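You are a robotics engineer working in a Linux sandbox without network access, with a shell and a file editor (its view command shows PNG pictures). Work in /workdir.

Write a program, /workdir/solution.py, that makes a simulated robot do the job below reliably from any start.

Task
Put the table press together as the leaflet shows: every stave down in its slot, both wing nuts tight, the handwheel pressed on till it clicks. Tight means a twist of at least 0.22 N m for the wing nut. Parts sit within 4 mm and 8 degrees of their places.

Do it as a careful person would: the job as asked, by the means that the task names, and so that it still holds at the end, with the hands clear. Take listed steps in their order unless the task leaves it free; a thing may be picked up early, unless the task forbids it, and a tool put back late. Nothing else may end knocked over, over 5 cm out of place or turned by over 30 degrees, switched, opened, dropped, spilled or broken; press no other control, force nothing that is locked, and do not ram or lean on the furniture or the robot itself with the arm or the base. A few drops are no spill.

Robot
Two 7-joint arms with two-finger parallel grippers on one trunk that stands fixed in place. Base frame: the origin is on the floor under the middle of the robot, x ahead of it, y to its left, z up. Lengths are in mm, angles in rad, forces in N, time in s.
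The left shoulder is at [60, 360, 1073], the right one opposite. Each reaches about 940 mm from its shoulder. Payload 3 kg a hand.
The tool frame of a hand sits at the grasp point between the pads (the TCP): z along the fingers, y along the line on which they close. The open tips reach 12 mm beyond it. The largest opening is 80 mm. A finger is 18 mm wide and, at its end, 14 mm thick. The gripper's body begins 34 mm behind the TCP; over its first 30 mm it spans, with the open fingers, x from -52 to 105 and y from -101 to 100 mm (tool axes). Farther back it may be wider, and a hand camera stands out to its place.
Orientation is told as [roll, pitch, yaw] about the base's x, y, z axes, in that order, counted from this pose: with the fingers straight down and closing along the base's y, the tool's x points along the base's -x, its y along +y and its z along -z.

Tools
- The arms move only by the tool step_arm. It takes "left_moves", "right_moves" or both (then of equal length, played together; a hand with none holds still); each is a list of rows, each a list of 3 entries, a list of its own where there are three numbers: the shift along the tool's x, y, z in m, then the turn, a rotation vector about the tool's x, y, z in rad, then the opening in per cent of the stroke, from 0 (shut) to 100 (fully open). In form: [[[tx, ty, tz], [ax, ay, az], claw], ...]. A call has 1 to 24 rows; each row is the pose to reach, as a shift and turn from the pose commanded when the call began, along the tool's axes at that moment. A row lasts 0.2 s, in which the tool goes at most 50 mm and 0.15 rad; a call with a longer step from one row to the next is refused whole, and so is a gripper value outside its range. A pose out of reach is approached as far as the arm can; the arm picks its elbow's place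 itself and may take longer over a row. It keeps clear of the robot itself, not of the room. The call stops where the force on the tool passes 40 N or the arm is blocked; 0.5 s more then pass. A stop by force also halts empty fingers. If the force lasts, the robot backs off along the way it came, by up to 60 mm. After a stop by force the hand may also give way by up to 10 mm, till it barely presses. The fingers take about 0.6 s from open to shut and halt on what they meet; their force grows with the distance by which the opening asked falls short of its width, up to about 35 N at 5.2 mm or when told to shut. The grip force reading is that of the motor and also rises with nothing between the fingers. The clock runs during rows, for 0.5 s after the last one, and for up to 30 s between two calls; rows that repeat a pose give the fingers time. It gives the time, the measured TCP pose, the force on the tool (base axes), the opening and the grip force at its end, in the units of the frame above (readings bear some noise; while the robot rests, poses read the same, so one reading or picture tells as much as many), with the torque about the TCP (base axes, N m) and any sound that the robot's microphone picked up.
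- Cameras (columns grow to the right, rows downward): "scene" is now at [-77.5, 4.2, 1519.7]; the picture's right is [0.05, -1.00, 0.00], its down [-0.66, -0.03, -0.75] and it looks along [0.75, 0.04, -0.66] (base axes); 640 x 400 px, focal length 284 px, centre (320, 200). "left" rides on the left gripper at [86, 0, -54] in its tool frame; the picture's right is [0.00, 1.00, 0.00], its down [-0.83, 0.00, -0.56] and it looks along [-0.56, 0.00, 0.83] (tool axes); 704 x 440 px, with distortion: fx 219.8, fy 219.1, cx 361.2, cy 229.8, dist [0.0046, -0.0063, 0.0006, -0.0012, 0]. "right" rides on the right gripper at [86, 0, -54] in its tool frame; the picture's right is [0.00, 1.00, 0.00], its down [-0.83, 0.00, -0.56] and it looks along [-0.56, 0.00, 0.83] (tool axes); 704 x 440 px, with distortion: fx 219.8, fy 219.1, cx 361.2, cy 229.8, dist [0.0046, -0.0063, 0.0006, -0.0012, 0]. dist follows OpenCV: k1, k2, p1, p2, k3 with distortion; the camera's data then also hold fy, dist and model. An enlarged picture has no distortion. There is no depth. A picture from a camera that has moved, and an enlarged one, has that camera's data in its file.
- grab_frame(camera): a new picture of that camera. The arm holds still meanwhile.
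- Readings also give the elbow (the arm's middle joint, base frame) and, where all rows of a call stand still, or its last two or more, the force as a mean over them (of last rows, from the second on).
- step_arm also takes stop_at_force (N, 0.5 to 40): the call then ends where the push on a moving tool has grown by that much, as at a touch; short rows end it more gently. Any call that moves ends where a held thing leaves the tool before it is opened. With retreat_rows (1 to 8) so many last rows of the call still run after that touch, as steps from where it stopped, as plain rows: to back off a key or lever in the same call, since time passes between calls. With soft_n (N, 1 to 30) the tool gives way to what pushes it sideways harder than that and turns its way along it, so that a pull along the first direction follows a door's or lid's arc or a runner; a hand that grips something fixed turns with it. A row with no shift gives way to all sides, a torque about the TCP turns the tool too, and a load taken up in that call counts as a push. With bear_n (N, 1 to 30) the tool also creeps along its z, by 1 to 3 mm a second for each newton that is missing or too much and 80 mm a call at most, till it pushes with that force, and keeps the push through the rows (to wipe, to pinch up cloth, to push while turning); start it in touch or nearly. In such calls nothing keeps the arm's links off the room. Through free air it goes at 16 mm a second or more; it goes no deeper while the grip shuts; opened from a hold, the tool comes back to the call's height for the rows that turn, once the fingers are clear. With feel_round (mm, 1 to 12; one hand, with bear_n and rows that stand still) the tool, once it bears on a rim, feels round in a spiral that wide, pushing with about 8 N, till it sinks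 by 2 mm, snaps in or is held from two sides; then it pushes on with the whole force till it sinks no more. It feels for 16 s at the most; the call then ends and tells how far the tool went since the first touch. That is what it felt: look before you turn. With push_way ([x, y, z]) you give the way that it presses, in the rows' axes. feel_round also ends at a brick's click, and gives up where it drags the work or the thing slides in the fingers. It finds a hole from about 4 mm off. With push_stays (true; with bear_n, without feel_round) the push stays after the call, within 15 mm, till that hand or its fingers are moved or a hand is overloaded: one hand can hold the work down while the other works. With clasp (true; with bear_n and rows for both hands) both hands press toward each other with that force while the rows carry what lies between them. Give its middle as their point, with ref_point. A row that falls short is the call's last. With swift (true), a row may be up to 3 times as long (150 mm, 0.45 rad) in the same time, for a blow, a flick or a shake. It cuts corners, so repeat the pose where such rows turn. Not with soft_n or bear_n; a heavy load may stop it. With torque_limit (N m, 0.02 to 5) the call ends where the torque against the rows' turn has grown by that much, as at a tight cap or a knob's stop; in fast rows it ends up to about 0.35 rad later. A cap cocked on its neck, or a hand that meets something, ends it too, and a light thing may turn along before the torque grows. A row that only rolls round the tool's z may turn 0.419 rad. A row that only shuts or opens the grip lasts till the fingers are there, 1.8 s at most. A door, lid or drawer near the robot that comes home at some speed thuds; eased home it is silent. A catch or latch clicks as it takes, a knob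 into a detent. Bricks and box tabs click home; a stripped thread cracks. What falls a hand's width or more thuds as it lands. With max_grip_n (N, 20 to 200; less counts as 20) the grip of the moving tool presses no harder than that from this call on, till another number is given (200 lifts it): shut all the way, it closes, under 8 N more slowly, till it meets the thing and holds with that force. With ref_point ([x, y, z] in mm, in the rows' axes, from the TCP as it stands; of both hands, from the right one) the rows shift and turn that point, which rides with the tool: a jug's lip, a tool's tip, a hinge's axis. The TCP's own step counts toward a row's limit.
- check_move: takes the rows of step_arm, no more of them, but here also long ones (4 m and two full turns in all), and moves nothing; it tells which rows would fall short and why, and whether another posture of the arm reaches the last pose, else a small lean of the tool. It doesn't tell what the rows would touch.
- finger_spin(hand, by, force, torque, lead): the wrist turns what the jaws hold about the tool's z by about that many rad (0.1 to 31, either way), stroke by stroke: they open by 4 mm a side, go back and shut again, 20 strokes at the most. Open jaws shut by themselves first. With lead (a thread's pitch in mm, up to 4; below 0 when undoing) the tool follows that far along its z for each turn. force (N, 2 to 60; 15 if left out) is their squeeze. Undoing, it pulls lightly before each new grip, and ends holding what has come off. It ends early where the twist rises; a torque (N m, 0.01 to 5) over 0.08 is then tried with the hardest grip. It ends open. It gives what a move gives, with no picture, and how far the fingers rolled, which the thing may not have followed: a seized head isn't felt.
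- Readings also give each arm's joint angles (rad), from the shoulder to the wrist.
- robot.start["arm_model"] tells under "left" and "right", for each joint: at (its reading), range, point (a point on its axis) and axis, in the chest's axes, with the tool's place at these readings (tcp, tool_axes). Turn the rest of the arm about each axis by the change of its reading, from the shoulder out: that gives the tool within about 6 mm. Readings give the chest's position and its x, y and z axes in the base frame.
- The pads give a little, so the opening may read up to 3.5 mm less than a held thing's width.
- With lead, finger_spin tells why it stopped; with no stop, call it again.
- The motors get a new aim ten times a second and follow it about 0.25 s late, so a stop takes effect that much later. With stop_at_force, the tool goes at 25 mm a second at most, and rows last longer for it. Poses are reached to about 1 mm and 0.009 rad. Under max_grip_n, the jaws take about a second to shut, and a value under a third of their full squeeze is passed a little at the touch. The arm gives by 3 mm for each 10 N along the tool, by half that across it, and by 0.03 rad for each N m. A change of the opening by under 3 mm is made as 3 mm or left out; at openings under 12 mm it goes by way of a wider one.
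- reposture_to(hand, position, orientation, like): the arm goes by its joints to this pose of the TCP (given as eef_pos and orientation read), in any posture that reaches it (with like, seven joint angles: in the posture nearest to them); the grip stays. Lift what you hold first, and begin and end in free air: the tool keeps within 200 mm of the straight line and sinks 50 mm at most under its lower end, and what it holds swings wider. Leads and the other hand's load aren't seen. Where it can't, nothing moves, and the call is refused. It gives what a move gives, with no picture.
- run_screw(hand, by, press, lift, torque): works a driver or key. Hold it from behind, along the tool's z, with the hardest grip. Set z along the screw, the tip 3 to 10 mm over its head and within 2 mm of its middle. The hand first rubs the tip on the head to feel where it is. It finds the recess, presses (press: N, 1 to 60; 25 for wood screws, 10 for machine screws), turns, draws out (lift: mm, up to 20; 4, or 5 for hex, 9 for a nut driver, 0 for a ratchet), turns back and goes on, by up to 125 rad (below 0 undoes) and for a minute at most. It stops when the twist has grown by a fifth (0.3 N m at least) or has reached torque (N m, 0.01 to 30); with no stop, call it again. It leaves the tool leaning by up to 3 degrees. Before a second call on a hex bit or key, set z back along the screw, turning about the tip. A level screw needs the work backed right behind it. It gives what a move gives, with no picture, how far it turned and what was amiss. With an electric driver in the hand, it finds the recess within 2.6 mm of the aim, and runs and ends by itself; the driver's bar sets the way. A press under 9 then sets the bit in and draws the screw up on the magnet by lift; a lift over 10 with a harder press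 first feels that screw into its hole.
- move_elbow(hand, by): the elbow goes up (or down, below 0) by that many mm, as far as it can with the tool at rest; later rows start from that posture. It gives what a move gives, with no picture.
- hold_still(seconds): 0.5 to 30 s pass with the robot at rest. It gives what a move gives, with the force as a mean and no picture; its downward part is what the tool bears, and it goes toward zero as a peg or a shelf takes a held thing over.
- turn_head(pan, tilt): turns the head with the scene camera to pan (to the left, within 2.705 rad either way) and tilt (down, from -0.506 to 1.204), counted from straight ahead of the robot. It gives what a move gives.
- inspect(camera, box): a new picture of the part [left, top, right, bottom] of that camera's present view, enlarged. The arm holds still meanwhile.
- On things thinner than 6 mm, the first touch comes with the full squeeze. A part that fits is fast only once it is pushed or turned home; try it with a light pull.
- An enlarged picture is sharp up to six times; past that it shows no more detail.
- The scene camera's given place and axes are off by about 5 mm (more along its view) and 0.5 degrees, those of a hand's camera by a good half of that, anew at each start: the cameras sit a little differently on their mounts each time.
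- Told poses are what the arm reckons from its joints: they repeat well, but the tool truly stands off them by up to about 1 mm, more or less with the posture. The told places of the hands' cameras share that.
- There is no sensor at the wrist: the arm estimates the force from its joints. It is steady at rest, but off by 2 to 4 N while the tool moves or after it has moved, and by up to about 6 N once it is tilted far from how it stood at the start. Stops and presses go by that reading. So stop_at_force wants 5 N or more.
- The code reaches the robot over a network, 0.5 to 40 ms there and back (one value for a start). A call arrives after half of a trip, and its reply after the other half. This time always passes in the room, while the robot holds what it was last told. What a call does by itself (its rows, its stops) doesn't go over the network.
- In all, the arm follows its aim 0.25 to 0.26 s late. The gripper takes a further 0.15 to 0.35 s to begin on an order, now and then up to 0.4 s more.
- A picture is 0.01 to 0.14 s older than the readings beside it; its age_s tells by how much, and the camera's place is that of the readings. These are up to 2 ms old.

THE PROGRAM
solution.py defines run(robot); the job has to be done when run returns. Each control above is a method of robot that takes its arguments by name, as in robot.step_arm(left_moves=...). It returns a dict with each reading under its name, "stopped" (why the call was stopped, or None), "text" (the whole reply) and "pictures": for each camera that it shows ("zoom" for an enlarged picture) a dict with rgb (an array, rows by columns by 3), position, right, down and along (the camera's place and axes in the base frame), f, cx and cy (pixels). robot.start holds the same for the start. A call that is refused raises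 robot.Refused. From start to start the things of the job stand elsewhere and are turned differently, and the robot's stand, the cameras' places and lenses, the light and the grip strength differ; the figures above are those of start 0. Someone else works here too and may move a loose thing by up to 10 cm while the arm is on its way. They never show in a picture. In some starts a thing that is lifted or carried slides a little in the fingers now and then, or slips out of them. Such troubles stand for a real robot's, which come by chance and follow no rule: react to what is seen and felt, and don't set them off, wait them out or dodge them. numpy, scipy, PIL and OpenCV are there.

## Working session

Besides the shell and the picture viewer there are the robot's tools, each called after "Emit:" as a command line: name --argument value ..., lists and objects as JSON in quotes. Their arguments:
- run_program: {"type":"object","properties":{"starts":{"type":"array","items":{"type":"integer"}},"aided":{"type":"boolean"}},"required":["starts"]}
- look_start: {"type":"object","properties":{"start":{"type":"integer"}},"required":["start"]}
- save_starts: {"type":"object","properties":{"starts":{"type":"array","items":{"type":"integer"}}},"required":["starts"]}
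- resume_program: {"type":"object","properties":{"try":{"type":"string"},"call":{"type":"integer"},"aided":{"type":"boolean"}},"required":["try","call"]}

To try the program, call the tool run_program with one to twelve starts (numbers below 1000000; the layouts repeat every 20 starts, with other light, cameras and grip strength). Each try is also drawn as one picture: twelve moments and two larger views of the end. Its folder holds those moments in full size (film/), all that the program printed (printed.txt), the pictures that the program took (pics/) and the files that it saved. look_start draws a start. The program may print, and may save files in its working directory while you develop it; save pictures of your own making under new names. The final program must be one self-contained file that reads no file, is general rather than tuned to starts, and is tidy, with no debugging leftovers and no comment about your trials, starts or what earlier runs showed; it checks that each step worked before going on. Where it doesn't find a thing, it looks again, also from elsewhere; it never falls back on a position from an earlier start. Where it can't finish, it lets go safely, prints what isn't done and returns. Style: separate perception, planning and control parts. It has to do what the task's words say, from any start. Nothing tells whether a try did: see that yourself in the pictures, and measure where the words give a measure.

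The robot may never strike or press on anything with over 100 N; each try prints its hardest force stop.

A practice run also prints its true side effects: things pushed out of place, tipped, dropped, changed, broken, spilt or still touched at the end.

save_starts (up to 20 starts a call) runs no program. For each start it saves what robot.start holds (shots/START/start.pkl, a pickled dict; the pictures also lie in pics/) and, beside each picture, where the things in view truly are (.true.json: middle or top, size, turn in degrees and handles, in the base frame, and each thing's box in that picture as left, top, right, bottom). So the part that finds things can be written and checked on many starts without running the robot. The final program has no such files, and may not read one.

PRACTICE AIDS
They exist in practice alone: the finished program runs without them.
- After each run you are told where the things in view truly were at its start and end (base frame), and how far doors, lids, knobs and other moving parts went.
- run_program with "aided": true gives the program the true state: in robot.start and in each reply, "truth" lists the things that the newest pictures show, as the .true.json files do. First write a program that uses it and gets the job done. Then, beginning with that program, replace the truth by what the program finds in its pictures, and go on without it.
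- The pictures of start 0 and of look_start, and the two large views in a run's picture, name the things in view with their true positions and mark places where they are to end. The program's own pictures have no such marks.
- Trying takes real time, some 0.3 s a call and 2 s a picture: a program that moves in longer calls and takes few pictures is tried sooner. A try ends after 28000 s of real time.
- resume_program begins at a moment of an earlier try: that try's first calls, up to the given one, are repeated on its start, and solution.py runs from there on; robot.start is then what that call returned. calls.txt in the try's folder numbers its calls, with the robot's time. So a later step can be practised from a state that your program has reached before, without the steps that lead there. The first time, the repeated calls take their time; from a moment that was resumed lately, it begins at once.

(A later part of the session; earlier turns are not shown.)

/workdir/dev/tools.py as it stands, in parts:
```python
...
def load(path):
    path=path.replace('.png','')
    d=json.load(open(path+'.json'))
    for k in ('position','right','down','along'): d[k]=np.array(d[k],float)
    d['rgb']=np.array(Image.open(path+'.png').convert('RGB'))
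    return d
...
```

View /workdir/runs/054_start606/film.png

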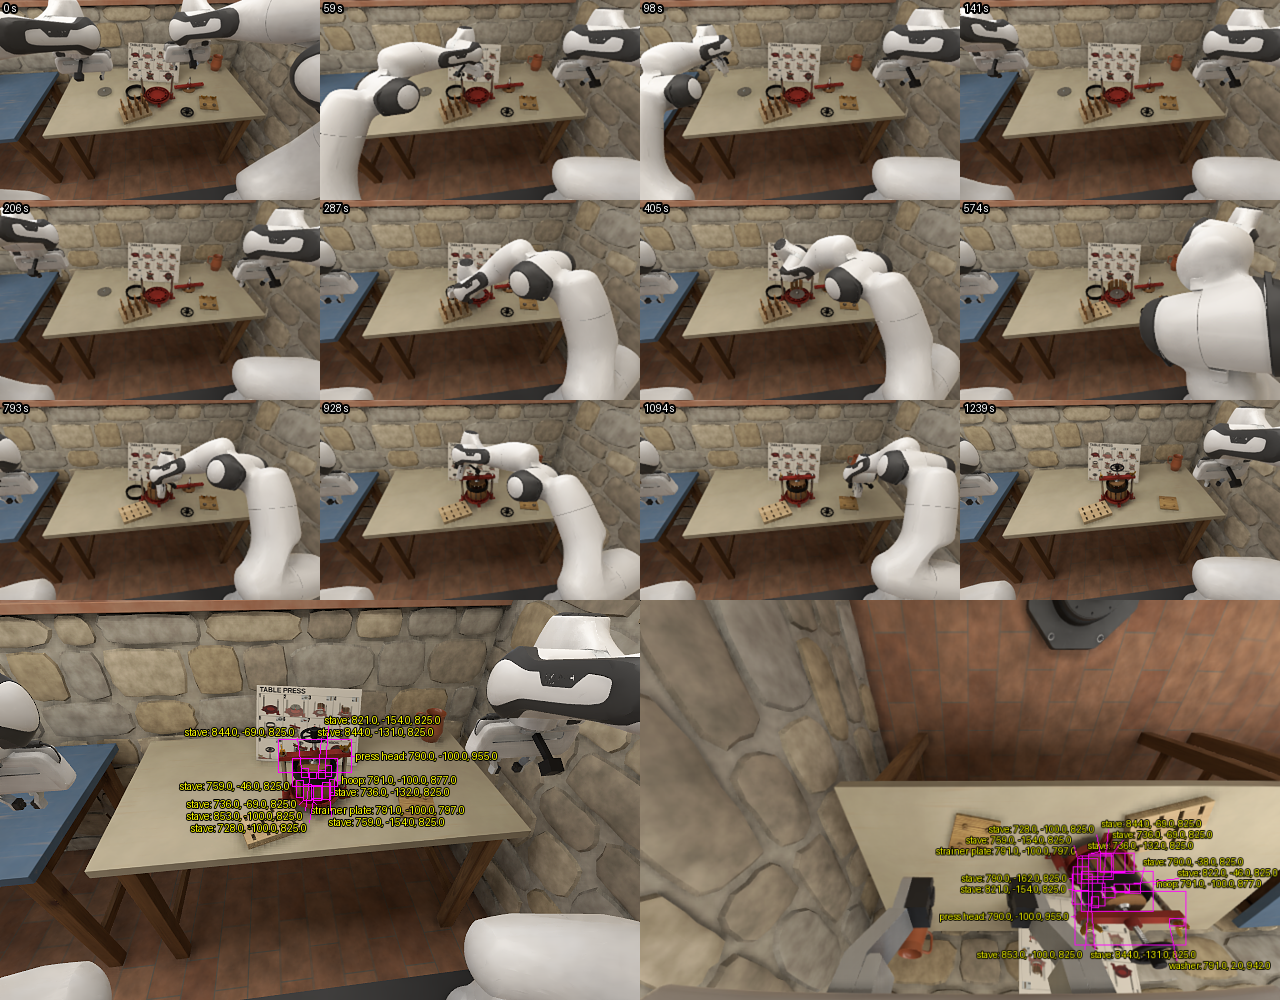

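View /tmp/e3.png

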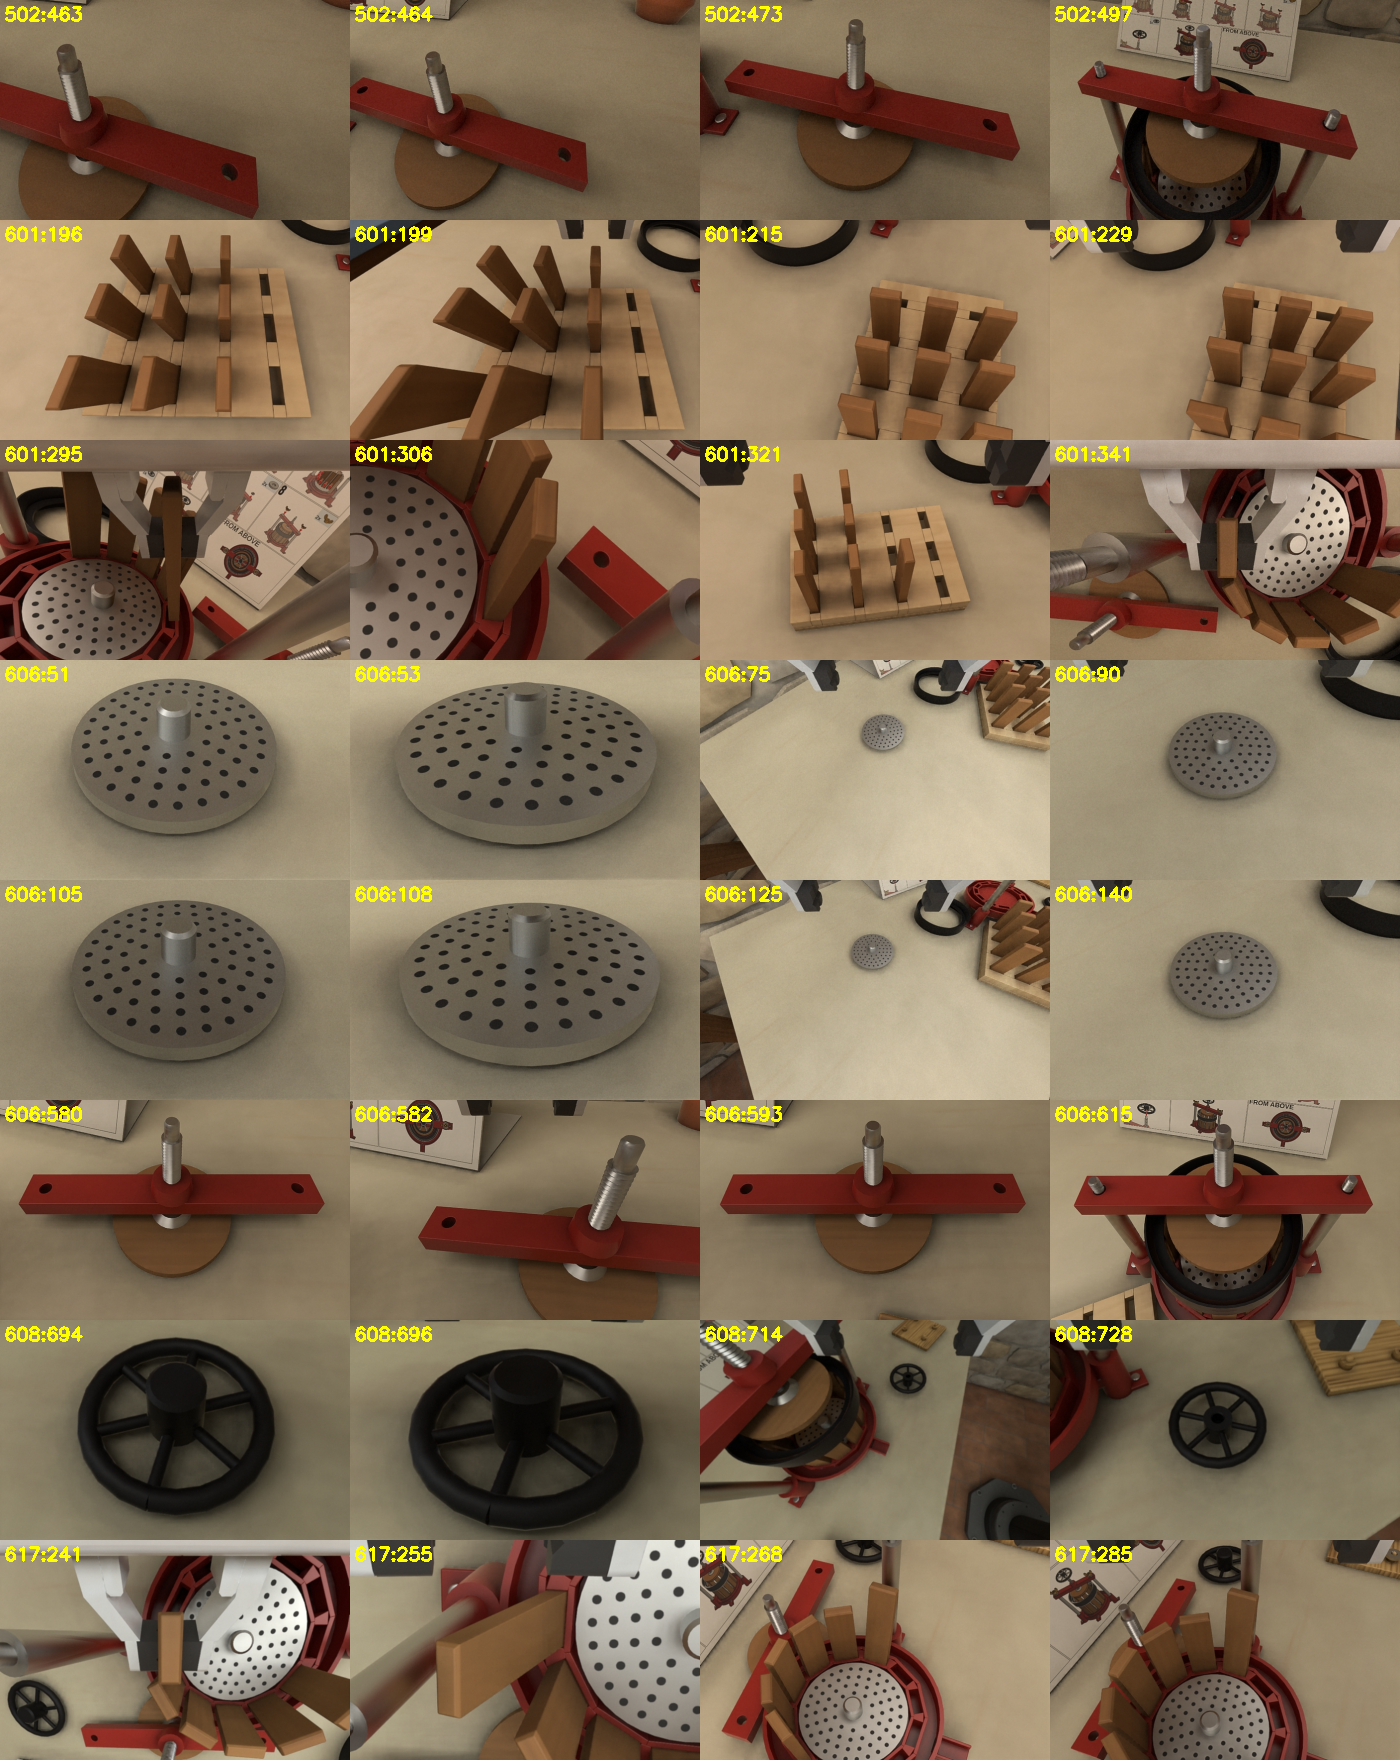

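```bash
cd /workdir; grep -n "click\|snap\|torque_limit\|def tighten\|def .*wheel\|TIGHT\|print(" solution.py | head -50; wc -l solution.py
```

```text
364:def wheel_shape():
1043:        """Notes where a part was seen, and what holds it there.  The handwheel is held only once it has clicked."""
1992:    def press_till_click(self):
1993:        clicks = self.body.clicks
1996:            if self.body.clicks > clicks:
2039:        self.clicks = 0
2050:        self.clicks += bool(re.search("snap|click", str(reply.get("heard"))))
2391:        if thing.shape is WHEEL and not arm.press_till_click():
2392:            raise Setback("the handwheel doesn't click")
2474:    def tighten(self, nut, seat):
2547:            print(f"Stopped, because {trouble}.")
2549:            print("Not done:", ", ".join(name for name, *_ in self.open_steps()))
2553:            print(f"The hands aren't parked, because {trouble}.")
2557 solution.py
```

```bash
cd /workdir; cat > /tmp/seq.py <<'E'
import sys, glob, json, cv2, numpy as np
rows=[]
for a in sys.argv[2:]:
    run,lo,hi=a.split(':'); lo=int(lo); hi=int(hi)
    pics=sorted(glob.glob(f'/workdir/runs/{run}/pics/*_zoom.png'),key=lambda p:int(p.split('/')[-1].split('_')[0]))
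    sel=[]
    for p in pics:
        n=int(p.split('/')[-1].split('_')[0])
        if lo<=n<=hi and json.load(open(p[:-3]+'json'))['position'][0]>0: sel.append((n,p))
    print(run,[n for n,_ in sel])
    if len(sel)>10: sel=[sel[i] for i in np.linspace(0,len(sel)-1,10).round().astype(int)]
    ims=[]
    for n,p in sel:
        im=cv2.resize(cv2.imread(p)[::-1,::-1].copy(),(300,188),interpolation=cv2.INTER_AREA)
        cv2.putText(im,f'{run[-3:]}:{n}',(4,20),0,0.6,(0,255,255),2); ims.append(im)
    while len(ims)%5: ims.append(np.zeros((188,300,3),np.uint8))
    for i in range(0,len(ims),5): rows.append(np.hstack(ims[i:i+5]))
cv2.imwrite(sys.argv[1],np.vstack(rows))
E
python3 /tmp/seq.py /tmp/e4.png 054_start617:235:345 054_start608:735:803 054_start620:692:722 054_start601:285:330; sed -n 2335,2557p solution.py
```

```text
054_start617 [235, 238, 241, 255, 268, 274, 277, 285, 291, 294, 302, 304, 311, 326, 335, 337, 344]
054_start608 [741, 743, 751, 764, 766, 773, 787, 788, 791, 793, 800, 803]
054_start620 [692, 695, 697, 710, 712, 719, 722]
054_start601 [285, 292, 295, 306, 321, 329]
    def take(self, transfer):
        """Grasps a part and lifts it; gives the arm."""
        arm, thing = self.body.arms[transfer.side], transfer.thing
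        tool = transfer.start @ transfer.grip.tool
        arm.grasp(thing, tool, transfer.grip)
        thing.holder = None
        arm.move(raised(tool, 20), pace=0.15)
        arm.move(raised(tool, lift_of(thing)), pace=0.6)
        return arm

    def drag(self, transfer):
        """Moves a part along the table: in the fingers, or with their tips."""
        arm, thing = self.body.arms[transfer.side], transfer.thing
        tool, shift = transfer.start @ transfer.grip.tool, (transfer.goal.at - transfer.start)[:3, 3] * (1, 1, 0)
        if transfer.grip.width:
            arm.grasp(thing, tool, transfer.grip)
            arm.move(shifted(tool, shift), pace=0.2)
            arm.release()
            arm.rise(45)
        else:
            arm.shove(tool, shift)
            thing.at, thing.astray = shifted(thing.at, shift / 2), True
            self.scout.take_stock()

    def hover(self, arm, goals, goal):
        """Carries the load to above a goal, or above a better one if it has slid in the fingers; gives that goal."""
        load = arm.load
        for _ in range(ATTEMPTS):
            if not goal:
                grip = Grip(inverse(load.grip), load.opening, load.width)
                goal = best_goal(Room(others(self.things, load.thing)), arm.side, grip, goals)[0]
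            if not goal:
                break
            before = load.grip
            arm.travel(self.things, raised(goal.at, goal.drop) @ inverse(load.grip))
            if not self.scout.measure_load(arm, 22)[1] and goal.holder and load.thing.shape is not STAVE:
                break
            if gap_between(before, load.grip) < 4.5 and angle_between(before, load.grip) < 0.06:
                arm.move(raised(goal.at, goal.drop) @ inverse(load.grip), pace=0.4)
                return goal
            goal = None
        raise Setback(f"the {load.thing.shape.name} sits badly in the fingers")

    def put_in(self, arm, goals, goal):
        """Puts the load, which hovers over a goal, into the base or the rack; lets go, and looks at it."""
        thing, holder = arm.load.thing, goal.holder
        for attempt, pecks in enumerate(PECKS):
            if attempt:
                arm.rise(goal.drop - goal.entry - 3)
                goal = self.hover(arm, goals, goal)
            arm.move(raised(goal.at, goal.entry + 9) @ inverse(arm.load.grip), pace=0.4)
            aimed = goal.moved(drift_of(holder, self.scout.measure_load(arm, 45)[0]))
            if arm.insert(aimed, pecks):
                break
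        else:
            raise Setback(f"the {thing.shape.name} doesn't go in")
        if thing.shape is WHEEL and not arm.press_till_click():
            raise Setback("the handwheel doesn't click")
        nudge, opening = None, None
        if goal.lean:
            nudge, opening, _ = nudge_pose(Room(others(self.things, thing)), arm.side, arm.tool, aimed, 0)
            if nudge is None:
                raise Setback("there is no room to stand the stave up")
        arm.release(opening)
        thing.at, thing.holder = goal.rest, holder if thing.shape is WHEEL else None
        thing.astray = not thing.holder
        if goal.lean:
            arm.move(nudge, pace=0.08)
        arm.rise(40)
        if thing.astray:
            self.scout.check_seat(arm, thing, goal.rest)
        if not thing.holder:
            raise Setback(f"the {thing.shape.name} isn't down")

    def put_down(self, arm, goals, goal=None):
        """Carries the load to one of the goals, and leaves it there."""
        thing, goal = arm.load.thing, self.hover(arm, goals, goal)
        if goal.holder:
            self.put_in(arm, goals, goal)
        else:
            arm.sink(goal.drop + 25)
            arm.release()
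            thing.at = goal.rest
            arm.rise(40)

    def carry_out(self, transfer):
        if not self.approach(transfer):
            return
        if transfer.dragged:
            self.drag(transfer)
        else:
            self.put_down(self.take(transfer), transfer.goals, transfer.goal)

    def bring_on(self, shape, place):
        """Makes one transfer on the way to having a part of this shape at a place of the base."""
        base = self.bench.base
        parts = sorted(others(self.bench.all(shape), *self.bench.held_by(base)),
                       key=lambda part: gap_between(part.at, base.at))
        urgent = [part for part in parts if part is self.freed] or [part for part in parts if not part.holder]
        transfer = plan_next(self.things, urgent[:1] or parts, goals_for(shape, base, place))
        if not transfer:
            raise Setback(f"no arm can bring the {shape.name} to its place")
        self.freed = transfer.frees or self.freed
        try:
            self.carry_out(transfer)
        except Setback:
            transfer.thing.misses.append((transfer.side, transfer.start @ transfer.grip.tool))
            raise

    def run_down(self, nut, seat, room, height):
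        """Cranks a wing nut down its stud from this height; gives the arm."""
        centre = seat[:3, 3] + 10.5 * UP
        posture = plan_posture(room, np.arange(-120, 121, 30) * DEG, lambda lean, yaw: [
            beside_hub(centre, lean, yaw, bearing) for bearing in np.arange(0, 360, 45) * DEG], 0)
        if not posture:
            raise Setback("no hand can go round the wing nut")
        side, lean, yaw = posture
        poses = [beside_hub(centre + UP * max(height - turns * THREAD_LEAD, 0), lean, yaw,
                            yaw_of(nut.at) + math.pi / 2 - 2 * math.pi * turns)
                 for turns in np.arange(0, THREAD_LENGTH / THREAD_LEAD + 2.5, 1 / 24)]
        arm = self.scout.use(side)
        arm.opening = 0.0
        arm.travel(self.things, raised(poses[0], 35))
        arm.crank(poses)
        return arm

    def twist_home(self, nut, seat, room):
        """One stroke on a wing nut that is down; gives the arm, and whether the nut got tight."""
        def stroke(lean, yaw, step=15):
            return [leaning(seat[:3, 3] + 6 * UP, lean, yaw - k * DEG) for k in range(0, 91, step)]

        posture = plan_posture(room, yaw_of(nut.at) - 15 * DEG + np.array([0, math.pi]), stroke, FORK_OPENING + 5)
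        if not posture:
            raise Setback("no hand can twist the wing nut")
        arm, poses = self.scout.use(posture[0]), stroke(*posture[1:], 5)
        arm.opening = FORK_OPENING
        arm.travel(self.things, raised(poses[0], 40))
        return arm, arm.twist(poses, seat[:3, 3])

    def tighten(self, nut, seat):
        """Runs a wing nut down and twists it, till it is seen to be down and felt to be tight."""
        room, height = Room(others(self.things, nut, *self.bench.all(WASHER))), THREAD_LENGTH
        for _ in range(ATTEMPTS):
            height = self.scout.check_seat(self.run_down(nut, seat, room, height), nut, seat)
            if height < 4:
                arm, tight = self.twist_home(nut, seat, room)
                height = self.scout.check_seat(arm, nut, seat)
                if tight and height < 3:
                    self.tight.append(nut)
                    return
        raise Setback("the wing nut doesn't get tight")

    def open_steps(self):
        """The leaflet's steps that are still to be done."""
        def done(shape, place):
            part = self.bench.all(BASE) and self.bench.seated(shape, place)
            return part and (shape is not NUT or part in self.tight)

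        return [step for step in STEPS if not done(*step[1:])]

    def advance(self):
        """Does the next thing for the first step that is open."""
        _, shape, place = self.open_steps()[0]
        nut = self.bench.seated(shape, place)
        if nut:
            self.tighten(nut, self.bench.base.at @ place)
        else:
            self.bring_on(shape, place)

    def free_hands(self):
        """Takes the hands up out of the work; what one of them holds is put aside."""
        for arm in self.body.arms.values():
            if arm.load and not arm.holding:
                lost = arm.load.thing
                arm.release()
                lost.at, lost.astray = raised(lost.at, TABLE - lost.balls()[:, 2].min()), True
            if not arm.parked:
                arm.rise(45)
            if arm.load:
                self.put_down(arm, righting_goals(self.things, arm.load.thing))

    def persist(self, action, regroup):
        """Does something; after a setback, it frees the hands, regroups and tries again."""
        for attempt in range(SETBACKS):
            try:
                if attempt:
                    self.free_hands()
                    regroup()
                return action()
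            except Setback as setback:
                trouble = setback
        raise trouble

    def withdraw(self):
        """Leaves both hands empty and parked; a part that can't be put aside is lowered where it is."""
        with suppress(Setback):
            self.free_hands()
        for arm in self.body.arms.values():
            if arm.load:
                with suppress(Setback):
                    arm.sink(arm.tool[2, 3] - TABLE)
                arm.release()
                arm.rise(45)
        self.scout.use(None)

    def run(self):
        try:
            self.persist(self.scout.survey, self.things.clear)
            for _ in range(MOVES):
                if self.open_steps():
                    self.persist(self.advance, self.scout.take_stock)
        except Setback as trouble:
            print(f"Stopped, because {trouble}.")
        if self.open_steps():
            print("Not done:", ", ".join(name for name, *_ in self.open_steps()))
        try:
            self.withdraw()
        except Setback as trouble:
            print(f"The hands aren't parked, because {trouble}.")


def run(robot):
    Job(robot).run()
```

View /tmp/e4.png

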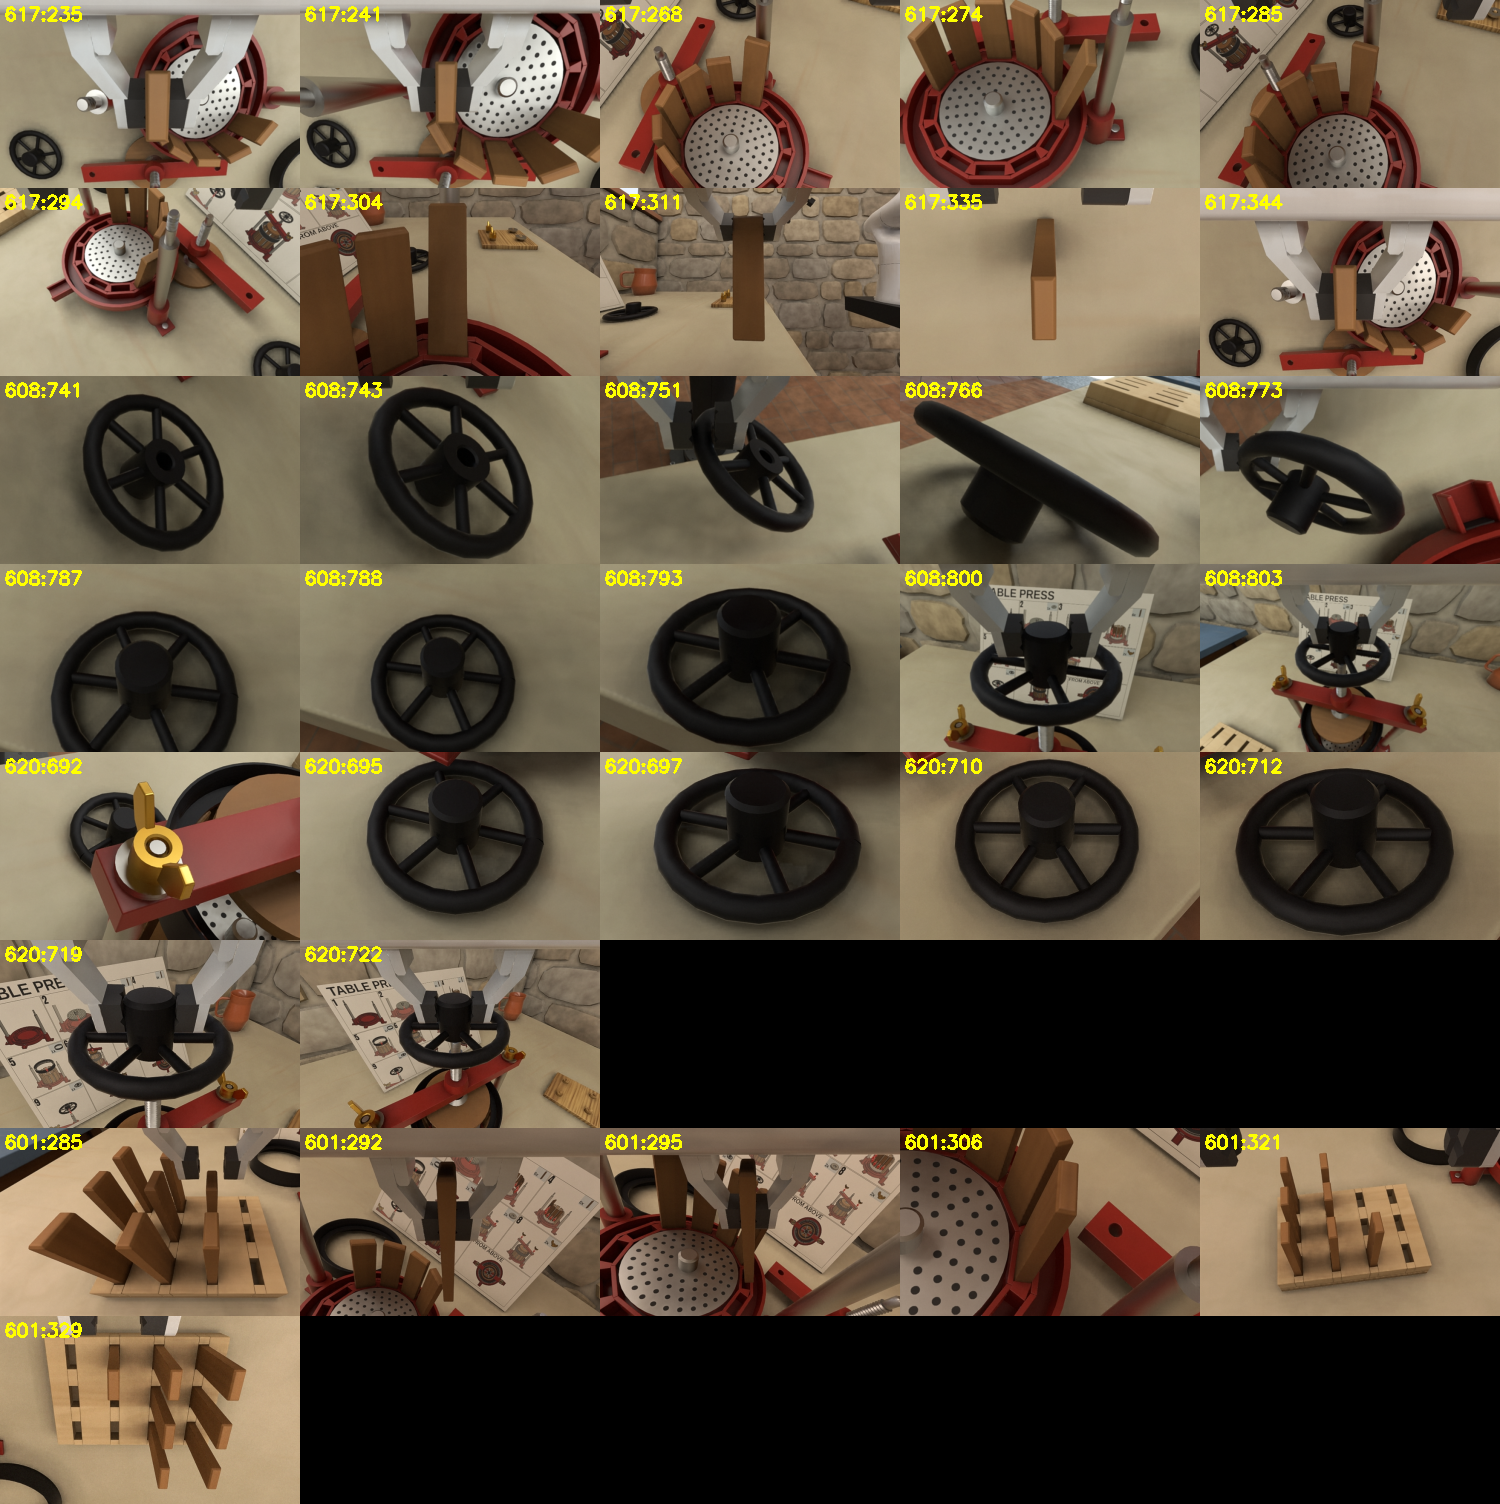

